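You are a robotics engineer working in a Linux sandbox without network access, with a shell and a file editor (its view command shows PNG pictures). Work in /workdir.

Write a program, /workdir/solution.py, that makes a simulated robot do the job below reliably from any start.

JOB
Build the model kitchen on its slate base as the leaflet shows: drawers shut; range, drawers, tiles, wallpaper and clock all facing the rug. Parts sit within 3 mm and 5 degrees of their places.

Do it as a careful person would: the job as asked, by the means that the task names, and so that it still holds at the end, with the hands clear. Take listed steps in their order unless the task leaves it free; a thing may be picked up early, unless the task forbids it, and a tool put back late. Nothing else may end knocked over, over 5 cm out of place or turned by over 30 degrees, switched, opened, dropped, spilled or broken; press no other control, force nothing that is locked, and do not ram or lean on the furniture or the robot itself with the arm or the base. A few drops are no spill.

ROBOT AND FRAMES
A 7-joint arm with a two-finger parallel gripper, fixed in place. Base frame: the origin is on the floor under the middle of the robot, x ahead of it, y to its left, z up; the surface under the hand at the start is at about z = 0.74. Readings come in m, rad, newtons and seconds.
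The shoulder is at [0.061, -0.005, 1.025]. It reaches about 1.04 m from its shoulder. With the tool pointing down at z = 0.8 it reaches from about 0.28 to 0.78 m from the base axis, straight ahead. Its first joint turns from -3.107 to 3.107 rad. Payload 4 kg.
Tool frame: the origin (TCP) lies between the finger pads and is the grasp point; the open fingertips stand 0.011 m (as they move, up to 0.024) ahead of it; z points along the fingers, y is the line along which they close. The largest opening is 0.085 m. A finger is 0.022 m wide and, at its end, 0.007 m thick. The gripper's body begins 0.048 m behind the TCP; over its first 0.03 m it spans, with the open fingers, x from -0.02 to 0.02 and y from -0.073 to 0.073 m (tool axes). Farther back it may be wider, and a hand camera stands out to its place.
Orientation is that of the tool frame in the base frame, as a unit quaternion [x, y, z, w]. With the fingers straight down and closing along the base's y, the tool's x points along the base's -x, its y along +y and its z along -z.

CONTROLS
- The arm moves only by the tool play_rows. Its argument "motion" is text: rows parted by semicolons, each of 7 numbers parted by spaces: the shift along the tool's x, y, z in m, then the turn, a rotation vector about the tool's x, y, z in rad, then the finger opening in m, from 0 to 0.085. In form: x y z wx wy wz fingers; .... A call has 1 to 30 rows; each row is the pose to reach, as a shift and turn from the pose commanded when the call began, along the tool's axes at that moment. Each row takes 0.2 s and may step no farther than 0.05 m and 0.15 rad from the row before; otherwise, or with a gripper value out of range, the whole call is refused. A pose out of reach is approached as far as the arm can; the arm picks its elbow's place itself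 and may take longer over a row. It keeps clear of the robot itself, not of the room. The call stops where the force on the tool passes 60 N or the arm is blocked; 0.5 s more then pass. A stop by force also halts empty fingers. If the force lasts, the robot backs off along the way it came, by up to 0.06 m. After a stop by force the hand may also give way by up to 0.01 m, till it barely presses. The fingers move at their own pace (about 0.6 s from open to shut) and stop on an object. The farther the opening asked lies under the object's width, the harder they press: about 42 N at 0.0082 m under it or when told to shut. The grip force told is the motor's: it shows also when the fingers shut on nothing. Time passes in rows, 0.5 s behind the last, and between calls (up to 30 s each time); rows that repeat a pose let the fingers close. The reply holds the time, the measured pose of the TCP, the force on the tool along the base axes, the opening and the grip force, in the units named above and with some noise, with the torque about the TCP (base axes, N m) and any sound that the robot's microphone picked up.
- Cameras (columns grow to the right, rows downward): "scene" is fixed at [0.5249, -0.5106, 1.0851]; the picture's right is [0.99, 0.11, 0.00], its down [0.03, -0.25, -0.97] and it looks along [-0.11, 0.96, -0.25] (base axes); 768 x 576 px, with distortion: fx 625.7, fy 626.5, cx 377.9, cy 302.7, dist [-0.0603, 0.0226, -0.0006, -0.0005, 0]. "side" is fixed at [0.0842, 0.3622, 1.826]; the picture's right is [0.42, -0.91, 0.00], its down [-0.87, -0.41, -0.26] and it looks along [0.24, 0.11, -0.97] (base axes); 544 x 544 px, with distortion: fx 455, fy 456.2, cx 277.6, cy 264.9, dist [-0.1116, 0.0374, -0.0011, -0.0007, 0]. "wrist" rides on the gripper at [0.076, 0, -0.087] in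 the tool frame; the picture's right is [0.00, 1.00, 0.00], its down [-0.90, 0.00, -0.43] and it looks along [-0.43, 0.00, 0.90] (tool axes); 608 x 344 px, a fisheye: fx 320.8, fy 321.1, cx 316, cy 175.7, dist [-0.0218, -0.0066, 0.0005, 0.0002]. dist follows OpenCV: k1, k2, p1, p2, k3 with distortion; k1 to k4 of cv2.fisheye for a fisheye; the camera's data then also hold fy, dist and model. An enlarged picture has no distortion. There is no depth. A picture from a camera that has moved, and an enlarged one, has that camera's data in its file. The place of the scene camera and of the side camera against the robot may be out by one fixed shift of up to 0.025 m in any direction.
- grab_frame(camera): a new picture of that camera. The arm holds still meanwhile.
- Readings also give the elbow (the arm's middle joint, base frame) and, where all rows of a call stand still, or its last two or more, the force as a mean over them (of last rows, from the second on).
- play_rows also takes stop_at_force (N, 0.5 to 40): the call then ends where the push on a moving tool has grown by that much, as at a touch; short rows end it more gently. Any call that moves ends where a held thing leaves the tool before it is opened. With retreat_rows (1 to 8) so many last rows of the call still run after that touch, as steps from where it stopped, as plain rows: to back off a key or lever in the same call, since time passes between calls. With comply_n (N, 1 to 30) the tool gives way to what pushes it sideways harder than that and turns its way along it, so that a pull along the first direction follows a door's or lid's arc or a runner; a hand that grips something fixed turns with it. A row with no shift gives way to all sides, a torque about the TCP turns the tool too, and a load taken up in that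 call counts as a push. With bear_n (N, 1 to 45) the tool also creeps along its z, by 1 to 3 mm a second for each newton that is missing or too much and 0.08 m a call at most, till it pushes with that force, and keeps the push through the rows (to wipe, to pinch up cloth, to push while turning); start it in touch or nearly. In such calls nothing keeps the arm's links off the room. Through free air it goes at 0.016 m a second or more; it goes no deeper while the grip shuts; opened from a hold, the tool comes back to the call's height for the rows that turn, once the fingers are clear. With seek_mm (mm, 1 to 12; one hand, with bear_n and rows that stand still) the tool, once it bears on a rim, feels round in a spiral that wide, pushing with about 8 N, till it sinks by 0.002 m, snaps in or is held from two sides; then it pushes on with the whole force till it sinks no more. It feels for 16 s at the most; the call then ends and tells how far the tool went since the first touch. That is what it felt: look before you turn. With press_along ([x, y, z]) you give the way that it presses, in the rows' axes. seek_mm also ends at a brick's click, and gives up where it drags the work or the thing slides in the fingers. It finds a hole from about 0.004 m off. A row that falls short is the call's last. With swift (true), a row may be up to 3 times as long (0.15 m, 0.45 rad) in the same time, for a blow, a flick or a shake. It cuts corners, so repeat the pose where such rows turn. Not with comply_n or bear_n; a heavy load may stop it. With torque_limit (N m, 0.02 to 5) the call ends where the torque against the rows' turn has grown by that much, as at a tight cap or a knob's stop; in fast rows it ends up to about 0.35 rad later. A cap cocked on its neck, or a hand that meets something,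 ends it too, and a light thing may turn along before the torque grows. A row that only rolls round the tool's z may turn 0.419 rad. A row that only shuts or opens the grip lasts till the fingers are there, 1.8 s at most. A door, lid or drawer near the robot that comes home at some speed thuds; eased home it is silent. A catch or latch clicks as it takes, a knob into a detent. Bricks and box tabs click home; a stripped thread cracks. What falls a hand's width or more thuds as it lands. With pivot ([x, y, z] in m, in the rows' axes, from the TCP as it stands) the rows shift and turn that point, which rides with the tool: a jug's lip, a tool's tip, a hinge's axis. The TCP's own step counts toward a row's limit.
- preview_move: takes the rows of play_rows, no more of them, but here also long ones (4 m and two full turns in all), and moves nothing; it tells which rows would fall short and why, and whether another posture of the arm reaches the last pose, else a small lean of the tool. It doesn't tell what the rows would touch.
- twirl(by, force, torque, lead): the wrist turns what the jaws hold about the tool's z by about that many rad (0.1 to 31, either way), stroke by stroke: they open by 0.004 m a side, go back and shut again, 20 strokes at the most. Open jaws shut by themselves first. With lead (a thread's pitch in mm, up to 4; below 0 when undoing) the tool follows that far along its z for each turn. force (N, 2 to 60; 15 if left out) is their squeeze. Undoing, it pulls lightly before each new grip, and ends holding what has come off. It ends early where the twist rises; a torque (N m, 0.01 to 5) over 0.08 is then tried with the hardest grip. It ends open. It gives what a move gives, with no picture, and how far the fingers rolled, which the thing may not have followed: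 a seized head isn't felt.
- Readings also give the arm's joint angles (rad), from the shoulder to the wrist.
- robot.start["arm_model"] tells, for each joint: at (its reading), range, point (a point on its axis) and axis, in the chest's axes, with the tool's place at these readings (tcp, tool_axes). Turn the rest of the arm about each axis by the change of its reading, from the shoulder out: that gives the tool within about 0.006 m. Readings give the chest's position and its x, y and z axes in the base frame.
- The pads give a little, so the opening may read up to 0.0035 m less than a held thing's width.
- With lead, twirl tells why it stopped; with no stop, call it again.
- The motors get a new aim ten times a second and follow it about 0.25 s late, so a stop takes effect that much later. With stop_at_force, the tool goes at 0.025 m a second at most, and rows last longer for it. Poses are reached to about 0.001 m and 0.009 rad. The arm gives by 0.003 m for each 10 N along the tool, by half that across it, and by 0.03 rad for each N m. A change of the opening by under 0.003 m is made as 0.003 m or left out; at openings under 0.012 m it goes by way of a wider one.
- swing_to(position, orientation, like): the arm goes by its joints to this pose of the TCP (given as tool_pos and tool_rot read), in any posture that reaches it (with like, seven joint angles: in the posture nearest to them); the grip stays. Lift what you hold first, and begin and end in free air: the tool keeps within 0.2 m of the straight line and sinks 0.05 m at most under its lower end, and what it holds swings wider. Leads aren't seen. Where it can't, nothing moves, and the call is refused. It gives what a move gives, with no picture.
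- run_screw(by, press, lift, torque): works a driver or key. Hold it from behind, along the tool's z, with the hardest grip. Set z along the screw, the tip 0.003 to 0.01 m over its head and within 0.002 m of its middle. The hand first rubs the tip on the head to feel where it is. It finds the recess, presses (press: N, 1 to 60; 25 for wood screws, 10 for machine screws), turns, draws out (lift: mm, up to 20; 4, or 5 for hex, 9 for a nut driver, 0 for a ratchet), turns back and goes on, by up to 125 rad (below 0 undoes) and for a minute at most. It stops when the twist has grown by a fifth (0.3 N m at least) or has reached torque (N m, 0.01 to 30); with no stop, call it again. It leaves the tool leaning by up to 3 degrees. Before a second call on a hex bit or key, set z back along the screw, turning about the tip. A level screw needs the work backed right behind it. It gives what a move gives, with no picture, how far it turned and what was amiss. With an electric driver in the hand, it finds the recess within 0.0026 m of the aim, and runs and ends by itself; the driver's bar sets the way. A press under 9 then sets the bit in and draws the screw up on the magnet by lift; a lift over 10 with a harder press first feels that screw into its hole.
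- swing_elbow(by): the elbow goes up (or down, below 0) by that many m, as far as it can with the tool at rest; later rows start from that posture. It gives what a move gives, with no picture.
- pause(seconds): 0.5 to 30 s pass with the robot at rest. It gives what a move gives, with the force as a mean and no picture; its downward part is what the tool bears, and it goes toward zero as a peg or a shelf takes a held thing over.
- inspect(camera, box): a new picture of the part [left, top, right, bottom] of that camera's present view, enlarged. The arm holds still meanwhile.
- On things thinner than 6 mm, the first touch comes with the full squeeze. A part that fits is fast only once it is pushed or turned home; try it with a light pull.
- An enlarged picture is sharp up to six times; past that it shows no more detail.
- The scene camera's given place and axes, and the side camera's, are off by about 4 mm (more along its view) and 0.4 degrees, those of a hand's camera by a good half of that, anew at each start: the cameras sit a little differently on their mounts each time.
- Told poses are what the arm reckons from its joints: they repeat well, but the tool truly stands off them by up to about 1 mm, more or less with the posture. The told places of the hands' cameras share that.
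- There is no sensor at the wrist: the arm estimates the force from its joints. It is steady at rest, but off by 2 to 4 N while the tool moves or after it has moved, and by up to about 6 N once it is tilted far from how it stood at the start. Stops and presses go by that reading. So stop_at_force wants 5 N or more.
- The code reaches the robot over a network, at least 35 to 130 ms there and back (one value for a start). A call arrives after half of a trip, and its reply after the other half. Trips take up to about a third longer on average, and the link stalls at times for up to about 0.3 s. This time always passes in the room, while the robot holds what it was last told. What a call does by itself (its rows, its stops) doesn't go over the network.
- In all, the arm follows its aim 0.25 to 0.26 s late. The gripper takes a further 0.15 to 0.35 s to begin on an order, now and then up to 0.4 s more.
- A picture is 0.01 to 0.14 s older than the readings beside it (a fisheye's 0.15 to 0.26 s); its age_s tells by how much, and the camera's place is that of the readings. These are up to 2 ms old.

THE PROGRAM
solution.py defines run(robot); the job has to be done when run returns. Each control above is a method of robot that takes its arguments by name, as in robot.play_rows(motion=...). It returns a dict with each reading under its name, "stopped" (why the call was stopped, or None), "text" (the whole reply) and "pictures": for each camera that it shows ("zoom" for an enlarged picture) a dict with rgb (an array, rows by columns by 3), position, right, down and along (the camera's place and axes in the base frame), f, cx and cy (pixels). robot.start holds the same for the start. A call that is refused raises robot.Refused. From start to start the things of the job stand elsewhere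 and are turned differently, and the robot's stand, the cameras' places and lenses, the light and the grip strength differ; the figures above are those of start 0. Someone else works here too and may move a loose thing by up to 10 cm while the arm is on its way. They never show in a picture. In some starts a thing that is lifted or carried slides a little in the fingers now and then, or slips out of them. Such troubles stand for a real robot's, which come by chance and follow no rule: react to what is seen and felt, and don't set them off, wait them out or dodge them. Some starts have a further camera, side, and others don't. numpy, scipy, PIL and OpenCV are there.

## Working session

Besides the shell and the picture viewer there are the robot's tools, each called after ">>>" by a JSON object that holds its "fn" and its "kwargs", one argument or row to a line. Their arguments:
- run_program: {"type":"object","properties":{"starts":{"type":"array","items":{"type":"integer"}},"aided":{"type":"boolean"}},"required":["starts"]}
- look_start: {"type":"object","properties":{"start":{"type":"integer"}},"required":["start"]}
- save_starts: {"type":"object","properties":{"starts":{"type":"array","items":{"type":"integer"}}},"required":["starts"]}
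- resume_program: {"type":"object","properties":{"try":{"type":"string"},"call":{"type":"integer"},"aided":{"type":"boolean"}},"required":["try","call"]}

Start 0 reads:
time_s: 0.0
tool_pos: [0.4817, 0.2509, 1.0231]
tool_rot: [0.0, 1.0, 0.0, 0.0]
wrist_force: [0.0, 0.0, 0.0]
ft_torque: [0.0, 0.0, 0.0]
opening: 0.0851
grasp_force: 0.0
joint angles: [0.262, 0.496, -0.452, 1.332, 0.215, 1.363, 2.431]
elbow: [0.253, 0.0449, 1.3959]
chest position: [-0.0002, 0.0001, 1.0247]
chest axes: [[1.0, -0.0002, 0.0], [0.0002, 1.0, 0.0], [0.0, 0.0, 1.0]]
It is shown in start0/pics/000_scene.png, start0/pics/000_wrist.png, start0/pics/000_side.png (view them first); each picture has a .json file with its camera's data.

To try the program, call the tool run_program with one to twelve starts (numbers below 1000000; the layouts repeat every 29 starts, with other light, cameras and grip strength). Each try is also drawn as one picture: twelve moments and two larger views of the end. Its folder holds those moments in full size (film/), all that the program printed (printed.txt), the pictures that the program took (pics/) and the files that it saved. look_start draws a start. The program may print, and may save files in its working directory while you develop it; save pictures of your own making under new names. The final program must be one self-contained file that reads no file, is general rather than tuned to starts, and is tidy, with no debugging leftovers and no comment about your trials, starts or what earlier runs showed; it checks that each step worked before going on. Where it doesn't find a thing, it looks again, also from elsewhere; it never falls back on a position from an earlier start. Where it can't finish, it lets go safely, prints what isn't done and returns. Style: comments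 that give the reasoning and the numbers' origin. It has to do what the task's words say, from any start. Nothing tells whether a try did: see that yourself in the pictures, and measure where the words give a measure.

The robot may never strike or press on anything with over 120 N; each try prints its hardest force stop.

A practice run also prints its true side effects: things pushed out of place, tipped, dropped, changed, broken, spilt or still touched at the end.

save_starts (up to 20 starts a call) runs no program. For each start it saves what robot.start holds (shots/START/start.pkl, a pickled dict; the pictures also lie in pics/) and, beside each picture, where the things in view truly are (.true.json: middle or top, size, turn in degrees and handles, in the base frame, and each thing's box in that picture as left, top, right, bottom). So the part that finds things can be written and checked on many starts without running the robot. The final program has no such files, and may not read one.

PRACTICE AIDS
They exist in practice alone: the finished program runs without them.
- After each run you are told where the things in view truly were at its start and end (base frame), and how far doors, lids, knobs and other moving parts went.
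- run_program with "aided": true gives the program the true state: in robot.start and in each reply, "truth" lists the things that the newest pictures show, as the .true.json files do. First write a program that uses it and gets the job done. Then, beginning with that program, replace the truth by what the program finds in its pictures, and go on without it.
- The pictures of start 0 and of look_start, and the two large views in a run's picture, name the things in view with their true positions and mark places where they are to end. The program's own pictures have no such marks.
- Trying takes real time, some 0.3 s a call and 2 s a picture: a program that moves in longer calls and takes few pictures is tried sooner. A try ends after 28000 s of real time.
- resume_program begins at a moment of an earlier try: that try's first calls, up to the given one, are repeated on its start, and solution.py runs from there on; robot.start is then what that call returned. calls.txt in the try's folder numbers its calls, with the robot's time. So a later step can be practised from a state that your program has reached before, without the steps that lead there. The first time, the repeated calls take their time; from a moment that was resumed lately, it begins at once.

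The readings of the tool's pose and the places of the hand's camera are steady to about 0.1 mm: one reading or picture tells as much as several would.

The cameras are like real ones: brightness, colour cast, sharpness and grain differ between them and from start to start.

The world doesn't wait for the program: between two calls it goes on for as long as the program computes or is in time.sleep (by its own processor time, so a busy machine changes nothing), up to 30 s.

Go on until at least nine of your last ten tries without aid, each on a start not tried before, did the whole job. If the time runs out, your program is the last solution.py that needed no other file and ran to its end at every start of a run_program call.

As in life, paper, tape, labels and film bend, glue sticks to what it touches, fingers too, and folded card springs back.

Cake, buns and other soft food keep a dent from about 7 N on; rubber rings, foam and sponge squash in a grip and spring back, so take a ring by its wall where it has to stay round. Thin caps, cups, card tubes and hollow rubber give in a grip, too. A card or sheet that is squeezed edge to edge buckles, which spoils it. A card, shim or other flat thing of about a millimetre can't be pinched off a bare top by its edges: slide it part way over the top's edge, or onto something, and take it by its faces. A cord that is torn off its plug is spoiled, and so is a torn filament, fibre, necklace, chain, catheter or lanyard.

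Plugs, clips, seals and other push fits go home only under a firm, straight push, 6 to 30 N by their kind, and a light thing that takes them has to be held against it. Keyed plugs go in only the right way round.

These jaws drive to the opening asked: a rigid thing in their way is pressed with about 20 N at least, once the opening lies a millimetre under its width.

```bash
cd /workdir; ls -laR . | head -50; cat start0/pics/*.json; nproc; python3 -c "import cv2, scipy, numpy; print(cv2.__version__, scipy.__version__, numpy.__version__)"
```

```text
.:
total 16
drwxr-xr-x  4 agent agent 4096 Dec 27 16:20 .
drwxr-xr-x 22 root  root  4096 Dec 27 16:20 ..
drwxr-xr-x  2 agent agent 4096 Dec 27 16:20 pics
drwxr-xr-x  3 agent agent 4096 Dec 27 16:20 start0

./pics:
total 8
drwxr-xr-x 2 agent agent 4096 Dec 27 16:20 .
drwxr-xr-x 4 agent agent 4096 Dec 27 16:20 ..

./start0:
total 12
drwxr-xr-x 3 agent agent 4096 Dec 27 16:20 .
drwxr-xr-x 4 agent agent 4096 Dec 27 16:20 ..
drwxr-xr-x 2 agent agent 4096 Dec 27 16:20 pics

./start0/pics:
total 1264
drwxr-xr-x 2 agent agent   4096 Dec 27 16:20 .
drwxr-xr-x 3 agent agent   4096 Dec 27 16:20 ..
-rw-r--r-- 1 agent agent    278 Jan  1  1970 000_scene.json
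-rw-r--r-- 1 agent agent 515355 Jan  1  1970 000_scene.png
-rw-r--r-- 1 agent agent    277 Jan  1  1970 000_side.json
-rw-r--r-- 1 agent agent 411364 Jan  1  1970 000_side.png
-rw-r--r-- 1 agent agent    274 Jan  1  1970 000_wrist.json
-rw-r--r-- 1 agent agent 343894 Jan  1  1970 000_wrist.png
{"position": [0.5249, -0.5106, 1.0851], "right": [0.9935, 0.1138, 0.0], "down": [0.0288, -0.2515, -0.9674], "along": [-0.1101, 0.9611, -0.2532], "f": 625.7, "cx": 377.9, "cy": 302.7, "fy": 626.5, "dist": [-0.0603, 0.0226, -0.0006, -0.0005, 0], "model": "radial", "age_s": 0.052}{"position": [0.0842, 0.3622, 1.826], "right": [0.4238, -0.9057, 0.0], "down": [-0.8744, -0.4092, -0.2608], "along": [0.2362, 0.1105, -0.9654], "f": 455.0, "cx": 277.6, "cy": 264.9, "fy": 456.2, "dist": [-0.1116, 0.0374, -0.0011, -0.0007, 0], "model": "radial", "age_s": 0.052}{"position": [0.4058, 0.2515, 1.1096], "right": [-0.0001, 1.0, -0.0002], "down": [0.9028, 0.0001, 0.4299], "along": [0.4299, -0.0001, -0.9028], "f": 320.8, "cx": 316.0, "cy": 175.7, "fy": 321.1, "dist": [-0.0218, -0.0066, 0.0005, 0.0002], "model": "fisheye", "age_s": 0.241}2
4.12.0 1.16.1 2.3.5
```

View /workdir/start0/pics/000_scene.png

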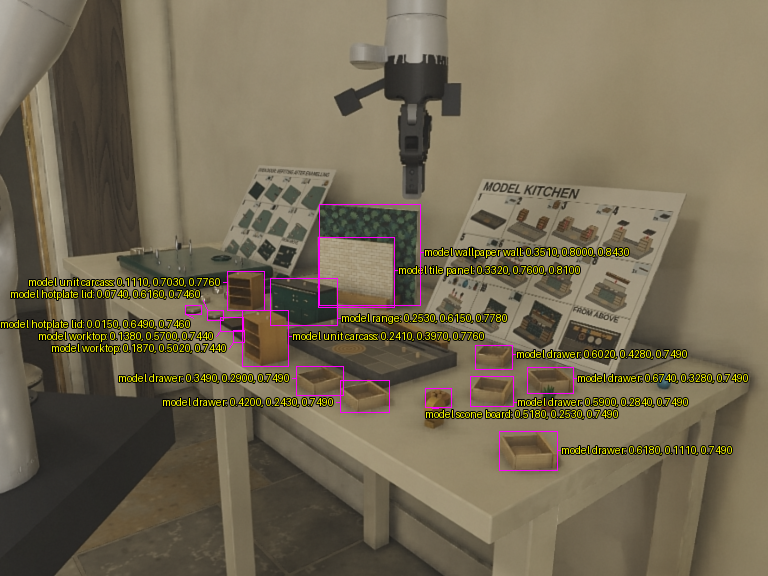

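View /workdir/start0/pics/000_wrist.png

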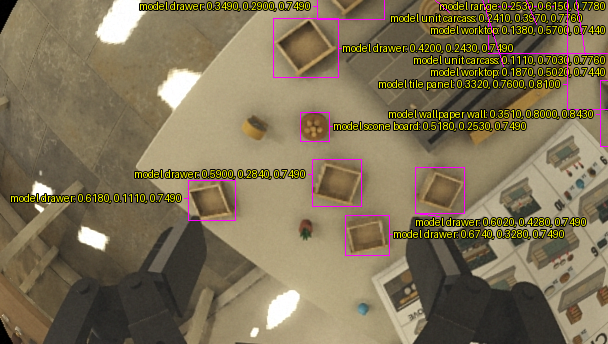

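View /workdir/start0/pics/000_side.png

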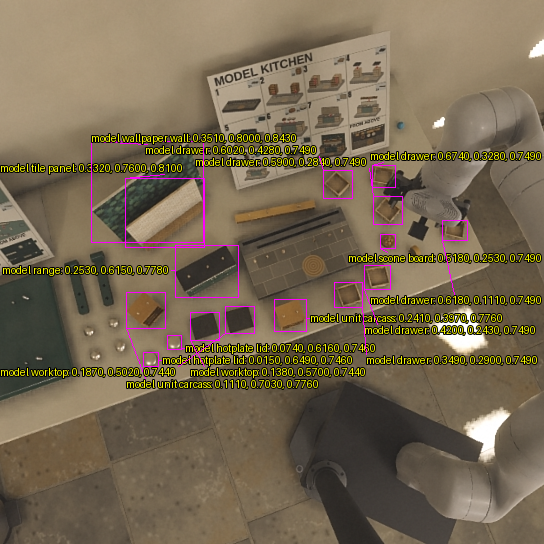

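>>> {"fn": "save_starts", "kwargs": {
  "starts": [0,1,2,3,4,5,6,7,8,9,10,11,12,13,14,15,16,17,18,19]
}}

```text
shots/0: start.pkl, pics/000_scene.true.json, pics/000_wrist.true.json, pics/000_side.true.json
shots/1: start.pkl, pics/000_scene.true.json, pics/000_wrist.true.json, pics/000_side.true.json
shots/2: start.pkl, pics/000_scene.true.json, pics/000_wrist.true.json, pics/000_side.true.json
shots/3: start.pkl, pics/000_scene.true.json, pics/000_wrist.true.json, pics/000_side.true.json
shots/4: start.pkl, pics/000_scene.true.json, pics/000_wrist.true.json, pics/000_side.true.json
shots/5: start.pkl, pics/000_scene.true.json, pics/000_wrist.true.json, pics/000_side.true.json
shots/6: start.pkl, pics/000_scene.true.json, pics/000_wrist.true.json, pics/000_side.true.json
shots/7: start.pkl, pics/000_scene.true.json, pics/000_wrist.true.json, pics/000_side.true.json
shots/8: start.pkl, pics/000_scene.true.json, pics/000_wrist.true.json, pics/000_side.true.json
shots/9: start.pkl, pics/000_scene.true.json, pics/000_wrist.true.json, pics/000_side.true.json
shots/10: start.pkl, pics/000_scene.true.json, pics/000_wrist.true.json, pics/000_side.true.json
shots/11: start.pkl, pics/000_scene.true.json, pics/000_wrist.true.json, pics/000_side.true.json
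shots/12: start.pkl, pics/000_scene.true.json, pics/000_wrist.true.json, pics/000_side.true.json
shots/13: start.pkl, pics/000_scene.true.json, pics/000_wrist.true.json, pics/000_side.true.json
shots/14: start.pkl, pics/000_scene.true.json, pics/000_wrist.true.json, pics/000_side.true.json
shots/15: start.pkl, pics/000_scene.true.json, pics/000_wrist.true.json, pics/000_side.true.json
shots/16: start.pkl, pics/000_scene.true.json, pics/000_wrist.true.json, pics/000_side.true.json
shots/17: start.pkl, pics/000_scene.true.json, pics/000_wrist.true.json, pics/000_side.true.json
shots/18: start.pkl, pics/000_scene.true.json, pics/000_wrist.true.json, pics/000_side.true.json
shots/19: start.pkl, pics/000_scene.true.json, pics/000_wrist.true.json, pics/000_side.true.json
```

>>> {"fn": "save_starts", "kwargs": {
  "starts": [20,21,22,23,24,25,26,27,28]
}}

```text
shots/20: start.pkl, pics/000_scene.true.json, pics/000_wrist.true.json, pics/000_side.true.json
shots/21: start.pkl, pics/000_scene.true.json, pics/000_wrist.true.json, pics/000_side.true.json
shots/22: start.pkl, pics/000_scene.true.json, pics/000_wrist.true.json, pics/000_side.true.json
shots/23: start.pkl, pics/000_scene.true.json, pics/000_wrist.true.json, pics/000_side.true.json
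shots/24: start.pkl, pics/000_scene.true.json, pics/000_wrist.true.json, pics/000_side.true.json
shots/25: start.pkl, pics/000_scene.true.json, pics/000_wrist.true.json, pics/000_side.true.json
shots/26: start.pkl, pics/000_scene.true.json, pics/000_wrist.true.json, pics/000_side.true.json
shots/27: start.pkl, pics/000_scene.true.json, pics/000_wrist.true.json, pics/000_side.true.json
shots/28: start.pkl, pics/000_scene.true.json, pics/000_wrist.true.json, pics/000_side.true.json
```

```bash
cd /workdir; ls shots/0/pics; cat shots/0/pics/000_side.true.json; echo; python3 -c "
import pickle
d=pickle.load(open('shots/0/start.pkl','rb'))
for k,v in d.items():
    if k=='pictures':
        for c,p in v.items(): print(c,{a:(b if a!='rgb' else b.shape) for a,b in p.items()})
    else: print(k,v)
"
```

```text
000_scene.json
000_scene.png
000_scene.true.json
000_side.json
000_side.png
000_side.true.json
000_wrist.json
000_wrist.png
000_wrist.true.json
{"time_s": 0.0, "things": [{"name": "model range", "centre": [0.253, 0.615, 0.778], "size": [0.133, 0.051, 0.077], "yaw": -35.0, "tilt": 0, "foot_top_z": [0.74, 0.817], "box": [175, 245, 238, 297]}, {"name": "model hotplate lid", "centre": [0.015, 0.649, 0.746], "size": [0.031, 0.031, 0.011], "yaw": 38.0, "tilt": 0, "foot_top_z": [0.74, 0.751], "box": [143, 352, 158, 366]}, {"name": "model hotplate lid", "centre": [0.074, 0.616, 0.746], "size": [0.031, 0.031, 0.011], "yaw": 36.0, "tilt": 0, "foot_top_z": [0.74, 0.751], "box": [167, 335, 181, 349]}, {"name": "model scone board", "centre": [0.518, 0.253, 0.749], "size": [0.034, 0.034, 0.018], "yaw": -68.0, "tilt": 0, "foot_top_z": [0.74, 0.758], "box": [380, 234, 395, 248]}, {"name": "model unit carcass", "centre": [0.241, 0.397, 0.776], "size": [0.058, 0.047, 0.073], "yaw": -46.0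, "tilt": 0, "foot_top_z": [0.74, 0.813], "box": [274, 299, 306, 331]}, {"name": "model worktop", "centre": [0.138, 0.57, 0.744], "size": [0.058, 0.051, 0.008], "yaw": -47.0, "tilt": 0, "foot_top_z": [0.74, 0.748], "box": [190, 312, 219, 340]}, {"name": "model drawer", "centre": [0.59, 0.284, 0.749], "size": [0.055, 0.047, 0.018], "yaw": 74.0, "tilt": 0, "foot_top_z": [0.74, 0.758], "box": [373, 196, 402, 224]}, {"name": "model drawer", "centre": [0.618, 0.111, 0.749], "size": [0.055, 0.047, 0.018], "yaw": 102.0, "tilt": 0, "foot_top_z": [0.74, 0.758], "box": [442, 220, 467, 240]}, {"name": "model drawer", "centre": [0.42, 0.243, 0.749], "size": [0.055, 0.047, 0.018], "yaw": 126.0, "tilt": 0, "foot_top_z": [0.74, 0.758], "box": [364, 265, 390, 289]}, {"name": "model unit carcass", "centre": [0.111, 0.703, 0.776], "size": [0.058, 0.047, 0.073], "yaw": -15.0, "tilt": 0, "foot_top_z": [0.74, 0.813], "box": [126, 292, 165, 328]}, {"name": "model worktop", "centre": [0.187, 0.502, 0.744], "size": [0.058, 0.051, 0.008], "yaw": -49.0, "tilt": 0, "foot_top_z": [0.74, 0.748], "box": [225, 306, 254, 333]}, {"name": "model drawer", "centre": [0.349, 0.29, 0.749], "size": [0.055, 0.047, 0.018], "yaw": 132.0, "tilt": 0, "foot_top_z": [0.74, 0.758], "box": [334, 282, 362, 307]}, {"name": "model drawer", "centre": [0.674, 0.328, 0.749], "size": [0.055, 0.047, 0.018], "yaw": 104.0, "tilt": 0, "foot_top_z": [0.74, 0.758], "box": [372, 165, 395, 187]}, {"name": "model drawer", "centre": [0.602, 0.428, 0.749], "size": [0.055, 0.047, 0.018], "yaw": 71.0, "tilt": 0, "foot_top_z": [0.74, 0.758], "box": [323, 170, 352, 198]}, {"name": "model tile panel", "centre": [0.332, 0.76, 0.81], "size": [0.19, 0.006, 0.131], "yaw": -26.0, "tilt": 0, "foot_top_z": [0.745, 0.876], "box": [125, 178, 204, 247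]}, {"name": "model wallpaper wall", "centre": [0.351, 0.8, 0.843], "size": [0.25, 0.007, 0.196], "yaw": -26.0, "tilt": 2, "foot_top_z": [0.745, 0.941], "box": [91, 141, 203, 242]}]}
stopped None
text time_s: 0.0
tool_pos: [0.4817, 0.2509, 1.0231]
tool_rot: [0.0, 1.0, 0.0, 0.0]
wrist_force: [0.0, 0.0, 0.0]
ft_torque: [0.0, 0.0, 0.0]
opening: 0.0851
grasp_force: 0.0
joint angles: [0.262, 0.496, -0.452, 1.332, 0.215, 1.363, 2.431]
elbow: [0.253, 0.0449, 1.3959]
chest position: [-0.0002, 0.0001, 1.0247]
chest axes: [[1.0, -0.0002, 0.0], [0.0002, 1.0, 0.0], [0.0, 0.0, 1.0]]
time_s 0.0
tool_pos [0.4817, 0.2509, 1.0231]
tool_rot [0.0, 1.0, 0.0, 0.0]
wrist_force [0.0, 0.0, 0.0]
ft_torque [0.0, 0.0, 0.0]
opening 0.0851
grasp_force 0.0
joint angles [0.262, 0.496, -0.452, 1.332, 0.215, 1.363, 2.431]
elbow [0.253, 0.0449, 1.3959]
chest position [-0.0002, 0.0001, 1.0247]
chest axes [[1.0, -0.0002, 0.0], [0.0002, 1.0, 0.0], [0.0, 0.0, 1.0]]
scene {'position': array([ 0.5249, -0.5106,  1.0851]), 'right': array([0.9935, 0.1138, 0.    ]), 'down': array([ 0.0288, -0.2515, -0.9674]), 'along': array([-0.1101,  0.9611, -0.2532]), 'f': 625.7, 'cx': 377.9, 'cy': 302.7, 'fy': 626.5, 'dist': array([-0.0603,  0.0226, -0.0006, -0.0005,  0.    ]), 'model': 'radial', 'age_s': 0.052, 'rgb': (576, 768, 3)}
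wrist {'position': array([0.4058, 0.2515, 1.1096]), 'right': array([-1.e-04,  1.e+00, -2.e-04]), 'down': array([9.028e-01, 1.000e-04, 4.299e-01]), 'along': array([ 4.299e-01, -1.000e-04, -9.028e-01]), 'f': 320.8, 'cx': 316.0, 'cy': 175.7, 'fy': 321.1, 'dist': array([-0.0218, -0.0066,  0.0005,  0.0002]), 'model': 'fisheye', 'age_s': 0.241, 'rgb': (344, 608, 3)}
side {'position': array([0.0842, 0.3622, 1.826 ]), 'right': array([ 0.4238, -0.9057,  0.    ]), 'down': array([-0.8744, -0.4092, -0.2608]), 'along': array([ 0.2362,  0.1105, -0.9654]), 'f': 455.0, 'cx': 277.6, 'cy': 264.9, 'fy': 456.2, 'dist': array([-0.1116,  0.0374, -0.0011, -0.0007,  0.    ]), 'model': 'radial', 'age_s': 0.052, 'rgb': (544, 544, 3)}
arm_model {'at': [0.26215, 0.4962, -0.45117, 1.33081, 0.2138, 1.36258, 2.43194], 'range': [[-3.05433, 3.05433], [-2.19911, 2.19911], [-3.05433, 3.05433], [0.03491, 2.53073], [-3.05433, 3.05433], [-2.04204, 2.04204], [-3.05433, 3.05433]], 'point': [[0.06, 0.0, -0.1284], [0.0614, -0.0052, 0.0], [0.1598, 0.0146, 0.185], [0.2527, 0.0455, 0.3713], [0.4035, 0.1833, 0.3295], [0.4819, 0.251, 0.3075], [0.4818, 0.251, 0.1401]], 'axis': [[0.0, 0.0, 1.0], [-0.2592, 0.9658, 0.0], [-0.4598, -0.1234, -0.8794], [-0.6036, 0.7698, 0.2076], [-0.742, -0.6377, 0.2072], [-0.6518, 0.7584, -0.0001], [0.0003, 0.0004, 1.0]], 'slides': [False, False, False, False, False, False, False], 'tcp': [0.4817, 0.251, -0.002], 'tool_axes': [[-1.0, -0.0003, 0.0003], [-0.0003, 1.0, -0.0004], [-0.0003, -0.0004, -1.0]]}
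```

```bash
cd /workdir; mkdir -p view; python3 -c "
import cv2, numpy as np, os
for g in range(3):
    ims=[]
    for s in range(g*10,min(29,g*10+10)):
        im=cv2.imread(f'shots/{s}/pics/000_side.png'); 
        cv2.putText(im,str(s),(5,25),0,1,(0,0,255),2)
        ims.append(im)
    print([i.shape for i in ims])
"
python3 - <<'E'
import json,pickle
for s in range(29):
    d=pickle.load(open(f'/workdir/shots/{s}/start.pkl','rb'))
    print(s,d['tool_pos'],d['tool_rot'],d['chest position'],{c:(p['rgb'].shape[:2],p['position'].round(2).tolist()) for c,p in d['pictures'].items()})
E
```

```text
[(544, 544, 3), (544, 544, 3), (544, 544, 3), (544, 544, 3), (544, 544, 3), (544, 544, 3), (544, 544, 3), (544, 544, 3), (544, 544, 3), (544, 544, 3)]
[(544, 544, 3), (544, 544, 3), (544, 544, 3), (544, 544, 3), (544, 544, 3), (544, 544, 3), (544, 544, 3), (544, 544, 3), (544, 544, 3), (544, 544, 3)]
[(544, 544, 3), (544, 544, 3), (544, 544, 3), (544, 544, 3), (544, 544, 3), (544, 544, 3), (544, 544, 3), (544, 544, 3), (544, 544, 3)]
0 [0.4817, 0.2509, 1.0231] [0.0, 1.0, 0.0, 0.0] [-0.0002, 0.0001, 1.0247] {'scene': ((576, 768), [0.52, -0.51, 1.09]), 'wrist': ((344, 608), [0.41, 0.25, 1.11]), 'side': ((544, 544), [0.08, 0.36, 1.83])}
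1 [0.4273, 0.1706, 1.0285] [0.0, 1.0, 0.0, 0.001] [-0.0002, -0.0, 1.0247] {'scene': ((576, 768), [0.95, -0.51, 1.25]), 'wrist': ((344, 608), [0.35, 0.17, 1.11]), 'side': ((544, 544), [0.8, 0.28, 1.8])}
2 [0.3803, 0.3164, 1.0422] [0.0, 1.0, 0.001, 0.0] [-0.0002, -0.0001, 1.0248] {'scene': ((576, 768), [1.08, -0.77, 1.31]), 'wrist': ((344, 608), [0.3, 0.32, 1.13]), 'side': ((544, 544), [0.26, 0.49, 2.23])}
3 [0.4289, 0.334, 0.9886] [0.0, 1.0, 0.0, 0.0] [0.0, -0.0001, 1.0247] {'scene': ((576, 768), [-0.9, 0.65, 1.21]), 'wrist': ((344, 608), [0.35, 0.33, 1.08]), 'side': ((544, 544), [0.2, 0.2, 1.83])}
4 [0.2903, 0.3562, 0.9939] [0.0, 1.0, 0.0, 0.0] [0.0, 0.0, 1.0248] {'scene': ((576, 768), [0.9, -0.37, 1.17]), 'wrist': ((344, 608), [0.22, 0.36, 1.08]), 'side': ((544, 544), [0.4, 0.54, 1.79])}
5 [0.0574, 0.4346, 1.0364] [0.002, 1.0, 0.002, -0.001] [0.0, 0.0002, 1.0248] {'scene': ((576, 768), [0.79, -0.83, 1.17]), 'wrist': ((344, 608), [-0.02, 0.43, 1.12]), 'side': ((544, 544), [0.36, 0.22, 1.84])}
6 [0.4354, 0.1547, 1.0512] [-0.001, 1.0, 0.0, 0.002] [-0.0001, 0.0, 1.0248] {'scene': ((576, 768), [-0.63, 0.46, 1.14]), 'wrist': ((344, 608), [0.36, 0.15, 1.14]), 'side': ((544, 544), [-0.05, 0.37, 1.8])}
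7 [-0.0534, 0.457, 1.0134] [0.0, 1.0, 0.001, 0.0] [0.0002, 0.0001, 1.0248] {'scene': ((576, 768), [0.57, -0.42, 1.21]), 'wrist': ((344, 608), [-0.13, 0.46, 1.1]), 'side': ((544, 544), [0.29, 0.08, 1.77])}
8 [0.0405, 0.4581, 1.0103] [0.0, 1.0, 0.0, 0.0] [0.0, -0.0001, 1.025] {'scene': ((576, 768), [0.28, -0.43, 1.24]), 'wrist': ((344, 608), [-0.04, 0.46, 1.1]), 'side': ((544, 544), [0.24, 0.23, 1.8])}
9 [0.3759, 0.2651, 1.0141] [0.0, 1.0, 0.0, 0.0] [-0.0001, -0.0001, 1.025] {'scene': ((576, 768), [0.39, -0.45, 1.15]), 'wrist': ((344, 608), [0.3, 0.27, 1.1]), 'side': ((544, 544), [0.4, 0.74, 1.82])}
10 [0.511, -0.0547, 1.0543] [0.0, 1.0, 0.0, 0.0] [0.0001, -0.0001, 1.0247] {'scene': ((576, 768), [-0.06, -1.12, 1.28]), 'wrist': ((344, 608), [0.44, -0.05, 1.14]), 'side': ((544, 544), [0.66, -0.03, 2.22])}
11 [0.4576, 0.0455, 1.079] [0.001, 1.0, 0.0, 0.0] [-0.0, -0.0, 1.0249] {'scene': ((576, 768), [-0.83, 0.67, 1.44]), 'wrist': ((344, 608), [0.38, 0.04, 1.17]), 'side': ((544, 544), [0.26, 0.15, 1.86])}
12 [0.2453, 0.3927, 1.0697] [0.001, 1.0, 0.0, 0.0] [-0.0001, 0.0, 1.0249] {'scene': ((576, 768), [0.72, -0.81, 1.15]), 'wrist': ((344, 608), [0.17, 0.39, 1.16]), 'side': ((544, 544), [-0.04, 0.2, 2.08])}
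13 [0.2198, 0.4209, 0.9902] [-0.001, 1.0, 0.0, 0.0] [-0.0002, 0.0, 1.0247] {'scene': ((576, 768), [0.61, -0.46, 1.09]), 'wrist': ((344, 608), [0.14, 0.42, 1.08]), 'side': ((544, 544), [0.11, 0.14, 2.14])}
14 [0.1152, 0.4512, 1.0132] [0.001, 1.0, 0.0, 0.0] [-0.0, 0.0, 1.0249] {'scene': ((576, 768), [0.65, -0.41, 1.21]), 'wrist': ((344, 608), [0.04, 0.45, 1.1]), 'side': ((544, 544), [0.34, 0.16, 1.81])}
15 [0.3546, 0.3355, 1.0618] [0.0, 1.0, 0.0, 0.0] [-0.0, 0.0001, 1.0247] {'scene': ((576, 768), [0.91, -0.47, 1.24]), 'wrist': ((344, 608), [0.28, 0.34, 1.15]), 'side': ((544, 544), [0.47, 0.55, 1.8])}
16 [0.2633, 0.3766, 1.0385] [0.0, 1.0, 0.0, 0.0] [0.0, -0.0, 1.025] {'scene': ((576, 768), [0.88, -0.26, 1.13]), 'wrist': ((344, 608), [0.19, 0.38, 1.13]), 'side': ((544, 544), [0.22, 0.57, 1.83])}
17 [0.4781, 0.1802, 0.9914] [0.002, 1.0, 0.001, 0.001] [-0.0001, 0.0001, 1.0249] {'scene': ((576, 768), [-0.6, 0.53, 1.25]), 'wrist': ((344, 608), [0.4, 0.18, 1.08]), 'side': ((544, 544), [0.0, 0.16, 2.12])}
18 [0.4848, 0.246, 1.0144] [0.0, 1.0, 0.0, 0.0] [0.0001, -0.0002, 1.0248] {'scene': ((576, 768), [-0.59, 0.54, 1.06]), 'wrist': ((344, 608), [0.41, 0.25, 1.1]), 'side': ((544, 544), [0.14, 0.26, 1.8])}
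19 [0.4711, 0.2711, 1.0354] [0.0, 1.0, 0.0, 0.0] [-0.0, 0.0002, 1.0249] {'scene': ((576, 768), [0.62, -0.68, 1.4]), 'wrist': ((344, 608), [0.39, 0.27, 1.12]), 'side': ((544, 544), [0.05, 0.34, 1.79])}
20 [0.0907, 0.4505, 1.0553] [0.0, 1.0, 0.001, 0.001] [0.0, -0.0, 1.0248] {'scene': ((576, 768), [-0.5, 0.5, 1.13]), 'wrist': ((344, 608), [0.01, 0.45, 1.14]), 'side': ((544, 544), [0.46, 0.09, 1.76])}
21 [0.1378, 0.4387, 1.0602] [0.0, 1.0, 0.0, -0.001] [0.0001, -0.0001, 1.0247] {'scene': ((576, 768), [0.22, -0.6, 1.16]), 'wrist': ((344, 608), [0.06, 0.44, 1.15]), 'side': ((544, 544), [0.16, 0.29, 1.84])}
22 [-0.01, 0.4598, 1.024] [0.0, 1.0, 0.0, 0.0] [-0.0, 0.0001, 1.025] {'scene': ((576, 768), [-0.5, 0.88, 1.15]), 'wrist': ((344, 608), [-0.09, 0.46, 1.11]), 'side': ((544, 544), [0.19, 0.24, 1.81])}
23 [0.4231, 0.0098, 1.0864] [0.0, 1.0, -0.002, 0.0] [-0.0, 0.0, 1.0248] {'scene': ((576, 768), [-0.33, 0.4, 1.14]), 'wrist': ((344, 608), [0.35, 0.01, 1.17]), 'side': ((544, 544), [0.54, 0.18, 1.79])}
24 [0.4293, 0.3392, 0.9951] [-0.001, 1.0, 0.001, 0.001] [0.0001, 0.0001, 1.0249] {'scene': ((576, 768), [0.54, -0.84, 1.36]), 'wrist': ((344, 608), [0.35, 0.34, 1.08]), 'side': ((544, 544), [0.68, 0.26, 2.15])}
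25 [0.0817, 0.4527, 1.0509] [0.002, 1.0, 0.003, 0.0] [0.0001, 0.0, 1.0247] {'scene': ((576, 768), [-0.43, 0.5, 1.17]), 'wrist': ((344, 608), [0.01, 0.45, 1.14]), 'side': ((544, 544), [0.22, 0.13, 2.11])}
26 [0.4379, 0.1393, 1.0786] [0.0, 1.0, 0.0, 0.0] [0.0001, 0.0001, 1.0247] {'scene': ((576, 768), [0.39, -0.45, 1.18]), 'wrist': ((344, 608), [0.36, 0.14, 1.16]), 'side': ((544, 544), [0.47, 0.44, 1.81])}
27 [0.2795, 0.3653, 0.9915] [0.0, 1.0, 0.0, 0.0] [-0.0, -0.0001, 1.0249] {'scene': ((576, 768), [0.37, -0.73, 1.09]), 'wrist': ((344, 608), [0.2, 0.36, 1.08]), 'side': ((544, 544), [0.21, -0.0, 1.77])}
28 [0.4489, 0.1022, 1.0441] [0.001, 1.0, 0.002, 0.0] [0.0001, -0.0002, 1.0249] {'scene': ((576, 768), [-0.5, 0.7, 1.13]), 'wrist': ((344, 608), [0.37, 0.1, 1.13]), 'side': ((544, 544), [0.25, 0.41, 1.82])}
```

```bash
cd /workdir; python3 -c "
import cv2, numpy as np, os
for g in range(5):
    ims=[]
    for s in range(g*6,g*6+6):
        if s<29:
            im=cv2.imread(f'shots/{s}/pics/000_side.png'); 
            cv2.putText(im,str(s),(5,25),0,1,(0,0,255),2)
        else: im=np.zeros((544,544,3),np.uint8)
        ims.append(im)
    cv2.imwrite(f'view/side{g}.png',np.vstack([np.hstack(ims[:3]),np.hstack(ims[3:])]))
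"
```

```text
(no output)
```

View /workdir/view/side0.png

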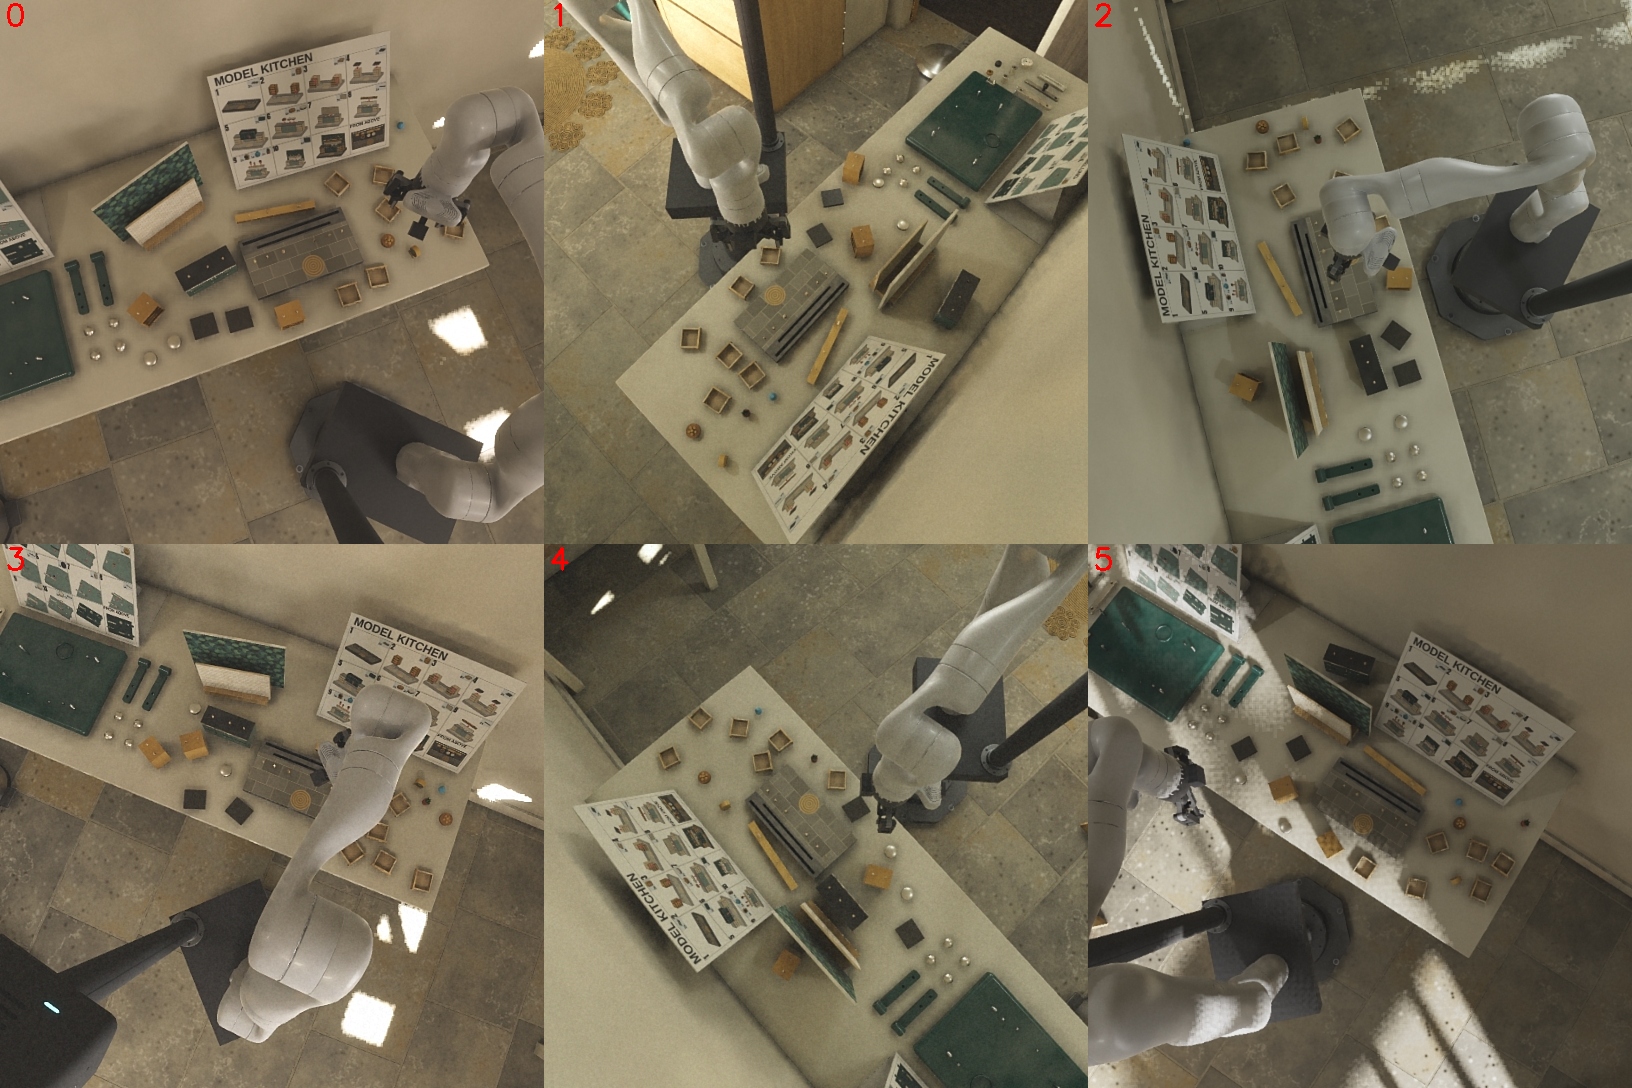

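```bash
cd /workdir; cat > solution.py <<'E'
def run(robot):
    for box in ([200,20,400,200],[205,70,280,145],[255,55,330,130],[300,45,375,120],[330,35,405,110],[215,120,290,195],[265,105,340,180],[320,95,395,170]):
        r=robot.inspect(camera="side",box=box)
        print(r['text'])
        print({k:(v if k!='rgb' else v.shape) for k,v in r['pictures']['zoom'].items()})
    for box in ([420,170,690,380],[460,190,570,300],[540,190,690,300],[430,270,560,380],[530,270,660,380]):
        r=robot.inspect(camera="scene",box=box)
E
```

```text
(no output)
```

>>> {"fn": "run_program", "kwargs": {
  "starts": [0],
  "aided": true
}}

```text
start 0: the program ran to its end; ended at 1 s after 13 calls; force stops 0; side effects: none; picture: runs/003_start0/film.png
truly, at the start (base frame, m): model range middle [0.253, 0.615, 0.778], turned -35.0 degrees; model hotplate lid middle [0.015, 0.649, 0.746], turned 38.0 degrees; model hotplate lid middle [0.074, 0.616, 0.746], turned 36.0 degrees; model scone board middle [0.518, 0.253, 0.749], turned -68.0 degrees; model unit carcass middle [0.241, 0.397, 0.776], turned -46.0 degrees; model worktop middle [0.138, 0.57, 0.744], turned -47.0 degrees; model drawer middle [0.59, 0.284, 0.749], turned 74.0 degrees; model drawer middle [0.618, 0.111, 0.749], turned 102.0 degrees; model drawer middle [0.42, 0.243, 0.749], turned 126.0 degrees; model unit carcass middle [0.111, 0.703, 0.776], turned -15.0 degrees; model worktop middle [0.187, 0.502, 0.744], turned -49.0 degrees; model drawer middle [0.349, 0.29, 0.749], turned 132.0 degrees; model drawer middle [0.674, 0.328, 0.749], turned 104.0 degrees; model drawer middle [0.602, 0.428, 0.749], turned 71.0 degrees; model tile panel middle [0.332, 0.76, 0.81], turned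 -26.0 degrees; model wallpaper wall middle [0.351, 0.8, 0.843], turned -26.0 degrees
truly, at the end (base frame, m): model range middle [0.253, 0.615, 0.778], turned -35.0 degrees; model hotplate lid middle [0.015, 0.649, 0.746], turned 38.0 degrees; model hotplate lid middle [0.074, 0.616, 0.746], turned 36.0 degrees; model scone board middle [0.518, 0.253, 0.749], turned -68.0 degrees; model unit carcass middle [0.241, 0.397, 0.776], turned -46.0 degrees; model worktop middle [0.138, 0.57, 0.744], turned -47.0 degrees; model drawer middle [0.59, 0.284, 0.749], turned 74.0 degrees; model drawer middle [0.618, 0.111, 0.749], turned 102.0 degrees; model drawer middle [0.42, 0.243, 0.749], turned 126.0 degrees; model unit carcass middle [0.111, 0.703, 0.776], turned -15.0 degrees; model worktop middle [0.187, 0.502, 0.744], turned -49.0 degrees; model drawer middle [0.349, 0.29, 0.749], turned 132.0 degrees; model drawer middle [0.674, 0.328, 0.749], turned 104.0 degrees; model drawer middle [0.602, 0.428, 0.749], turned 71.0 degrees; model tile panel middle [0.332, 0.76, 0.81], turned -26.0 degrees; model wallpaper wall middle [0.351, 0.8, 0.843], turned -26.0 degrees
2.62 times; it has an f, cx and cy of its own
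{'position': array([0.0842, 0.3622, 1.826 ]), 'right': array([ 0.4238, -0.9057,  0.    ]), 'down': array([-0.8744, -0.4092, -0.2608]), 'along': array([ 0.2362,  0.1105, -0.9654]), 'f': 1194.1, 'cx': 210.1, 'cy': 689.5, 'age_s': 0.022, 'rgb': (544, 544, 3)}
6.96 times; it has an f, cx and cy of its own
{'position': array([0.0842, 0.3622, 1.826 ]), 'right': array([ 0.4238, -0.9057,  0.    ]), 'down': array([-0.8744, -0.4092, -0.2608]), 'along': array([ 0.2362,  0.1105, -0.9654]), 'f': 3167.0, 'cx': 521.1, 'cy': 1381.7, 'age_s': 0.025, 'rgb': (544, 544, 3)}
6.93 times; it has an f, cx and cy of its own
{'position': array([0.0842, 0.3622, 1.826 ]), 'right': array([ 0.4238, -0.9057,  0.    ]), 'down': array([-0.8744, -0.4092, -0.2608]), 'along': array([ 0.2362,  0.1105, -0.9654]), 'f': 3152.7, 'cx': 165.5, 'cy': 1484.7, 'age_s': 0.029, 'rgb': (544, 544, 3)}
6.83 times; it has an f, cx and cy of its own
{'position': array([0.0842, 0.3622, 1.826 ]), 'right': array([ 0.4238, -0.9057,  0.    ]), 'down': array([-0.8744, -0.4092, -0.2608]), 'along': array([ 0.2362,  0.1105, -0.9654]), 'f': 3107.2, 'cx': -148.2, 'cy': 1541.3, 'age_s': 0.032, 'rgb': (544, 544, 3)}
6.74 times; it has an f, cx and cy of its own
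{'position': array([0.0842, 0.3622, 1.826 ]), 'right': array([ 0.4238, -0.9057,  0.    ]), 'down': array([-0.8744, -0.4092, -0.2608]), 'along': array([ 0.2362,  0.1105, -0.9654]), 'f': 3066.3, 'cx': -352.3, 'cy': 1599.1, 'age_s': 0.035, 'rgb': (544, 544, 3)}
7.12 times; it has an f, cx and cy of its own
{'position': array([0.0842, 0.3622, 1.826 ]), 'right': array([ 0.4238, -0.9057,  0.    ]), 'down': array([-0.8744, -0.4092, -0.2608]), 'along': array([ 0.2362,  0.1105, -0.9654]), 'f': 3240.4, 'cx': 452.8, 'cy': 1041.3, 'age_s': 0.028, 'rgb': (544, 544, 3)}
7.08 times; it has an f, cx and cy of its own
{'position': array([0.0842, 0.3622, 1.826 ]), 'right': array([ 0.4238, -0.9057,  0.    ]), 'down': array([-0.8744, -0.4092, -0.2608]), 'along': array([ 0.2362,  0.1105, -0.9654]), 'f': 3221.8, 'cx': 92.6, 'cy': 1145.6, 'age_s': 0.041, 'rgb': (544, 544, 3)}
6.98 times; it has an f, cx and cy of its own
{'position': array([0.0842, 0.3622, 1.826 ]), 'right': array([ 0.4238, -0.9057,  0.    ]), 'down': array([-0.8744, -0.4092, -0.2608]), 'along': array([ 0.2362,  0.1105, -0.9654]), 'f': 3174.2, 'cx': -295.9, 'cy': 1207.7, 'age_s': 0.045, 'rgb': (544, 544, 3)}
```

```bash
cd /workdir; ls -R runs/003_start0 | head -80; cat runs/003_start0/calls.txt
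```

```text
runs/003_start0:
calls.txt
film
film.png
pics
printed.txt
solution.py

runs/003_start0/film:
00_0s.png
01_0s.png
02_0s.png
03_0s.png
04_0s.png
05_0s.png
06_1s.png
07_1s.png
08_1s.png
09_1s.png
10_1s.png
11_1s.png

runs/003_start0/pics:
000_scene.json
000_scene.png
000_side.json
000_side.png
000_wrist.json
000_wrist.png
001_zoom.json
001_zoom.png
002_zoom.json
002_zoom.png
003_zoom.json
003_zoom.png
004_zoom.json
004_zoom.png
005_zoom.json
005_zoom.png
006_zoom.json
006_zoom.png
007_zoom.json
007_zoom.png
008_zoom.json
008_zoom.png
009_zoom.json
009_zoom.png
010_zoom.json
010_zoom.png
011_zoom.json
011_zoom.png
012_zoom.json
012_zoom.png
013_zoom.json
013_zoom.png
1 0.1 s inspect
2 0.1 s inspect
3 0.2 s inspect
4 0.3 s inspect
5 0.3 s inspect
6 0.4 s inspect
7 0.5 s inspect
8 0.6 s inspect
9 0.6 s inspect
10 0.7 s inspect
11 0.8 s inspect
12 0.9 s inspect
13 0.9 s inspect
```

View /workdir/runs/003_start0/film.png

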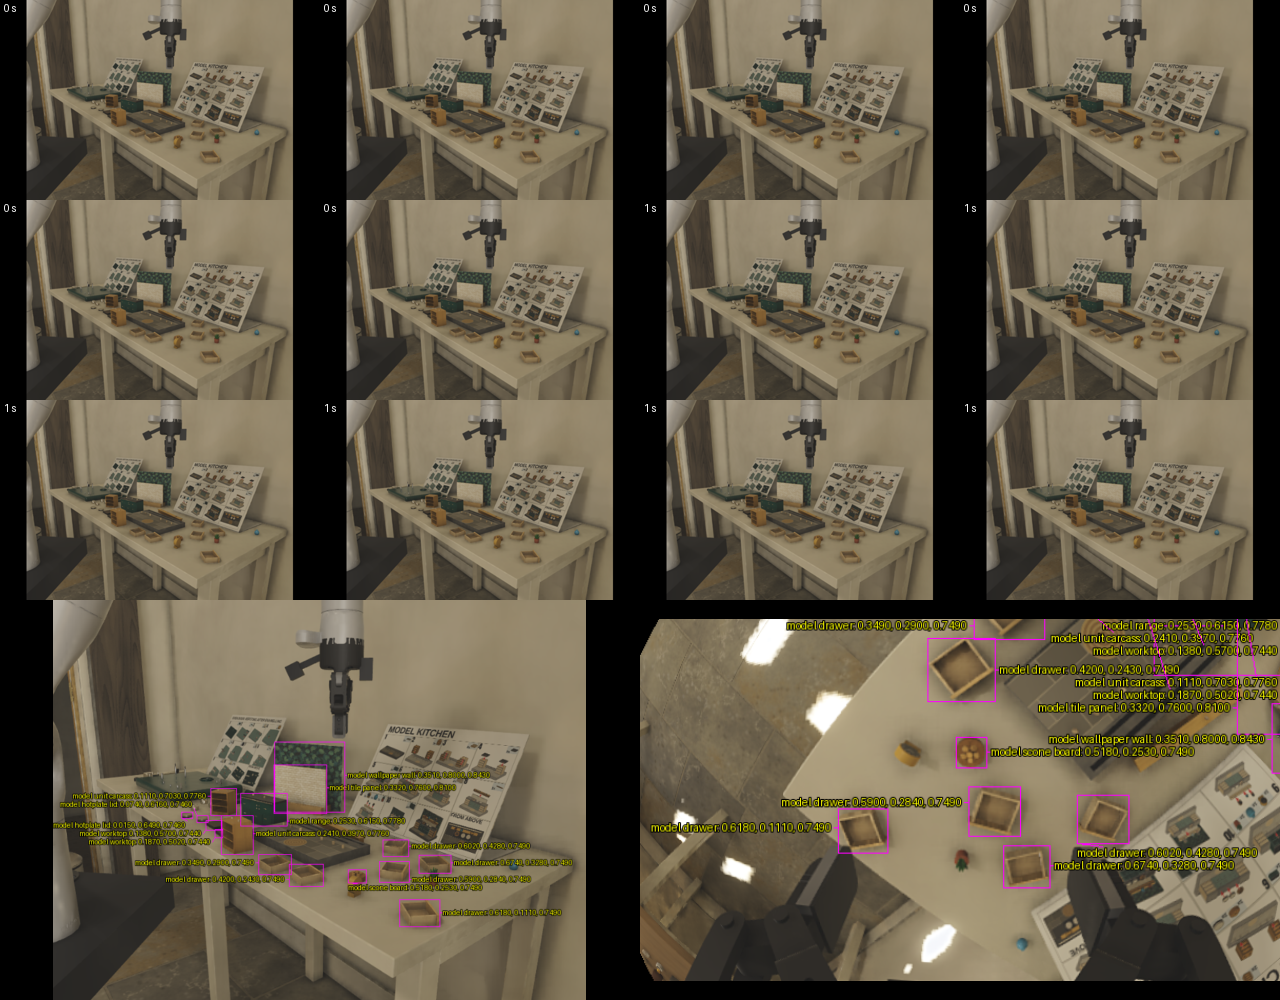

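```bash
cd /workdir; python3 -c "
import cv2, numpy as np
p='runs/003_start0/pics/%03d_zoom.png'
ims=[cv2.imread(p%i) for i in range(1,9)]
cv2.imwrite('view/a.png',np.vstack([np.hstack(ims[1:4]),np.hstack(ims[5:8])]))
"
```

```text
(no output)
```

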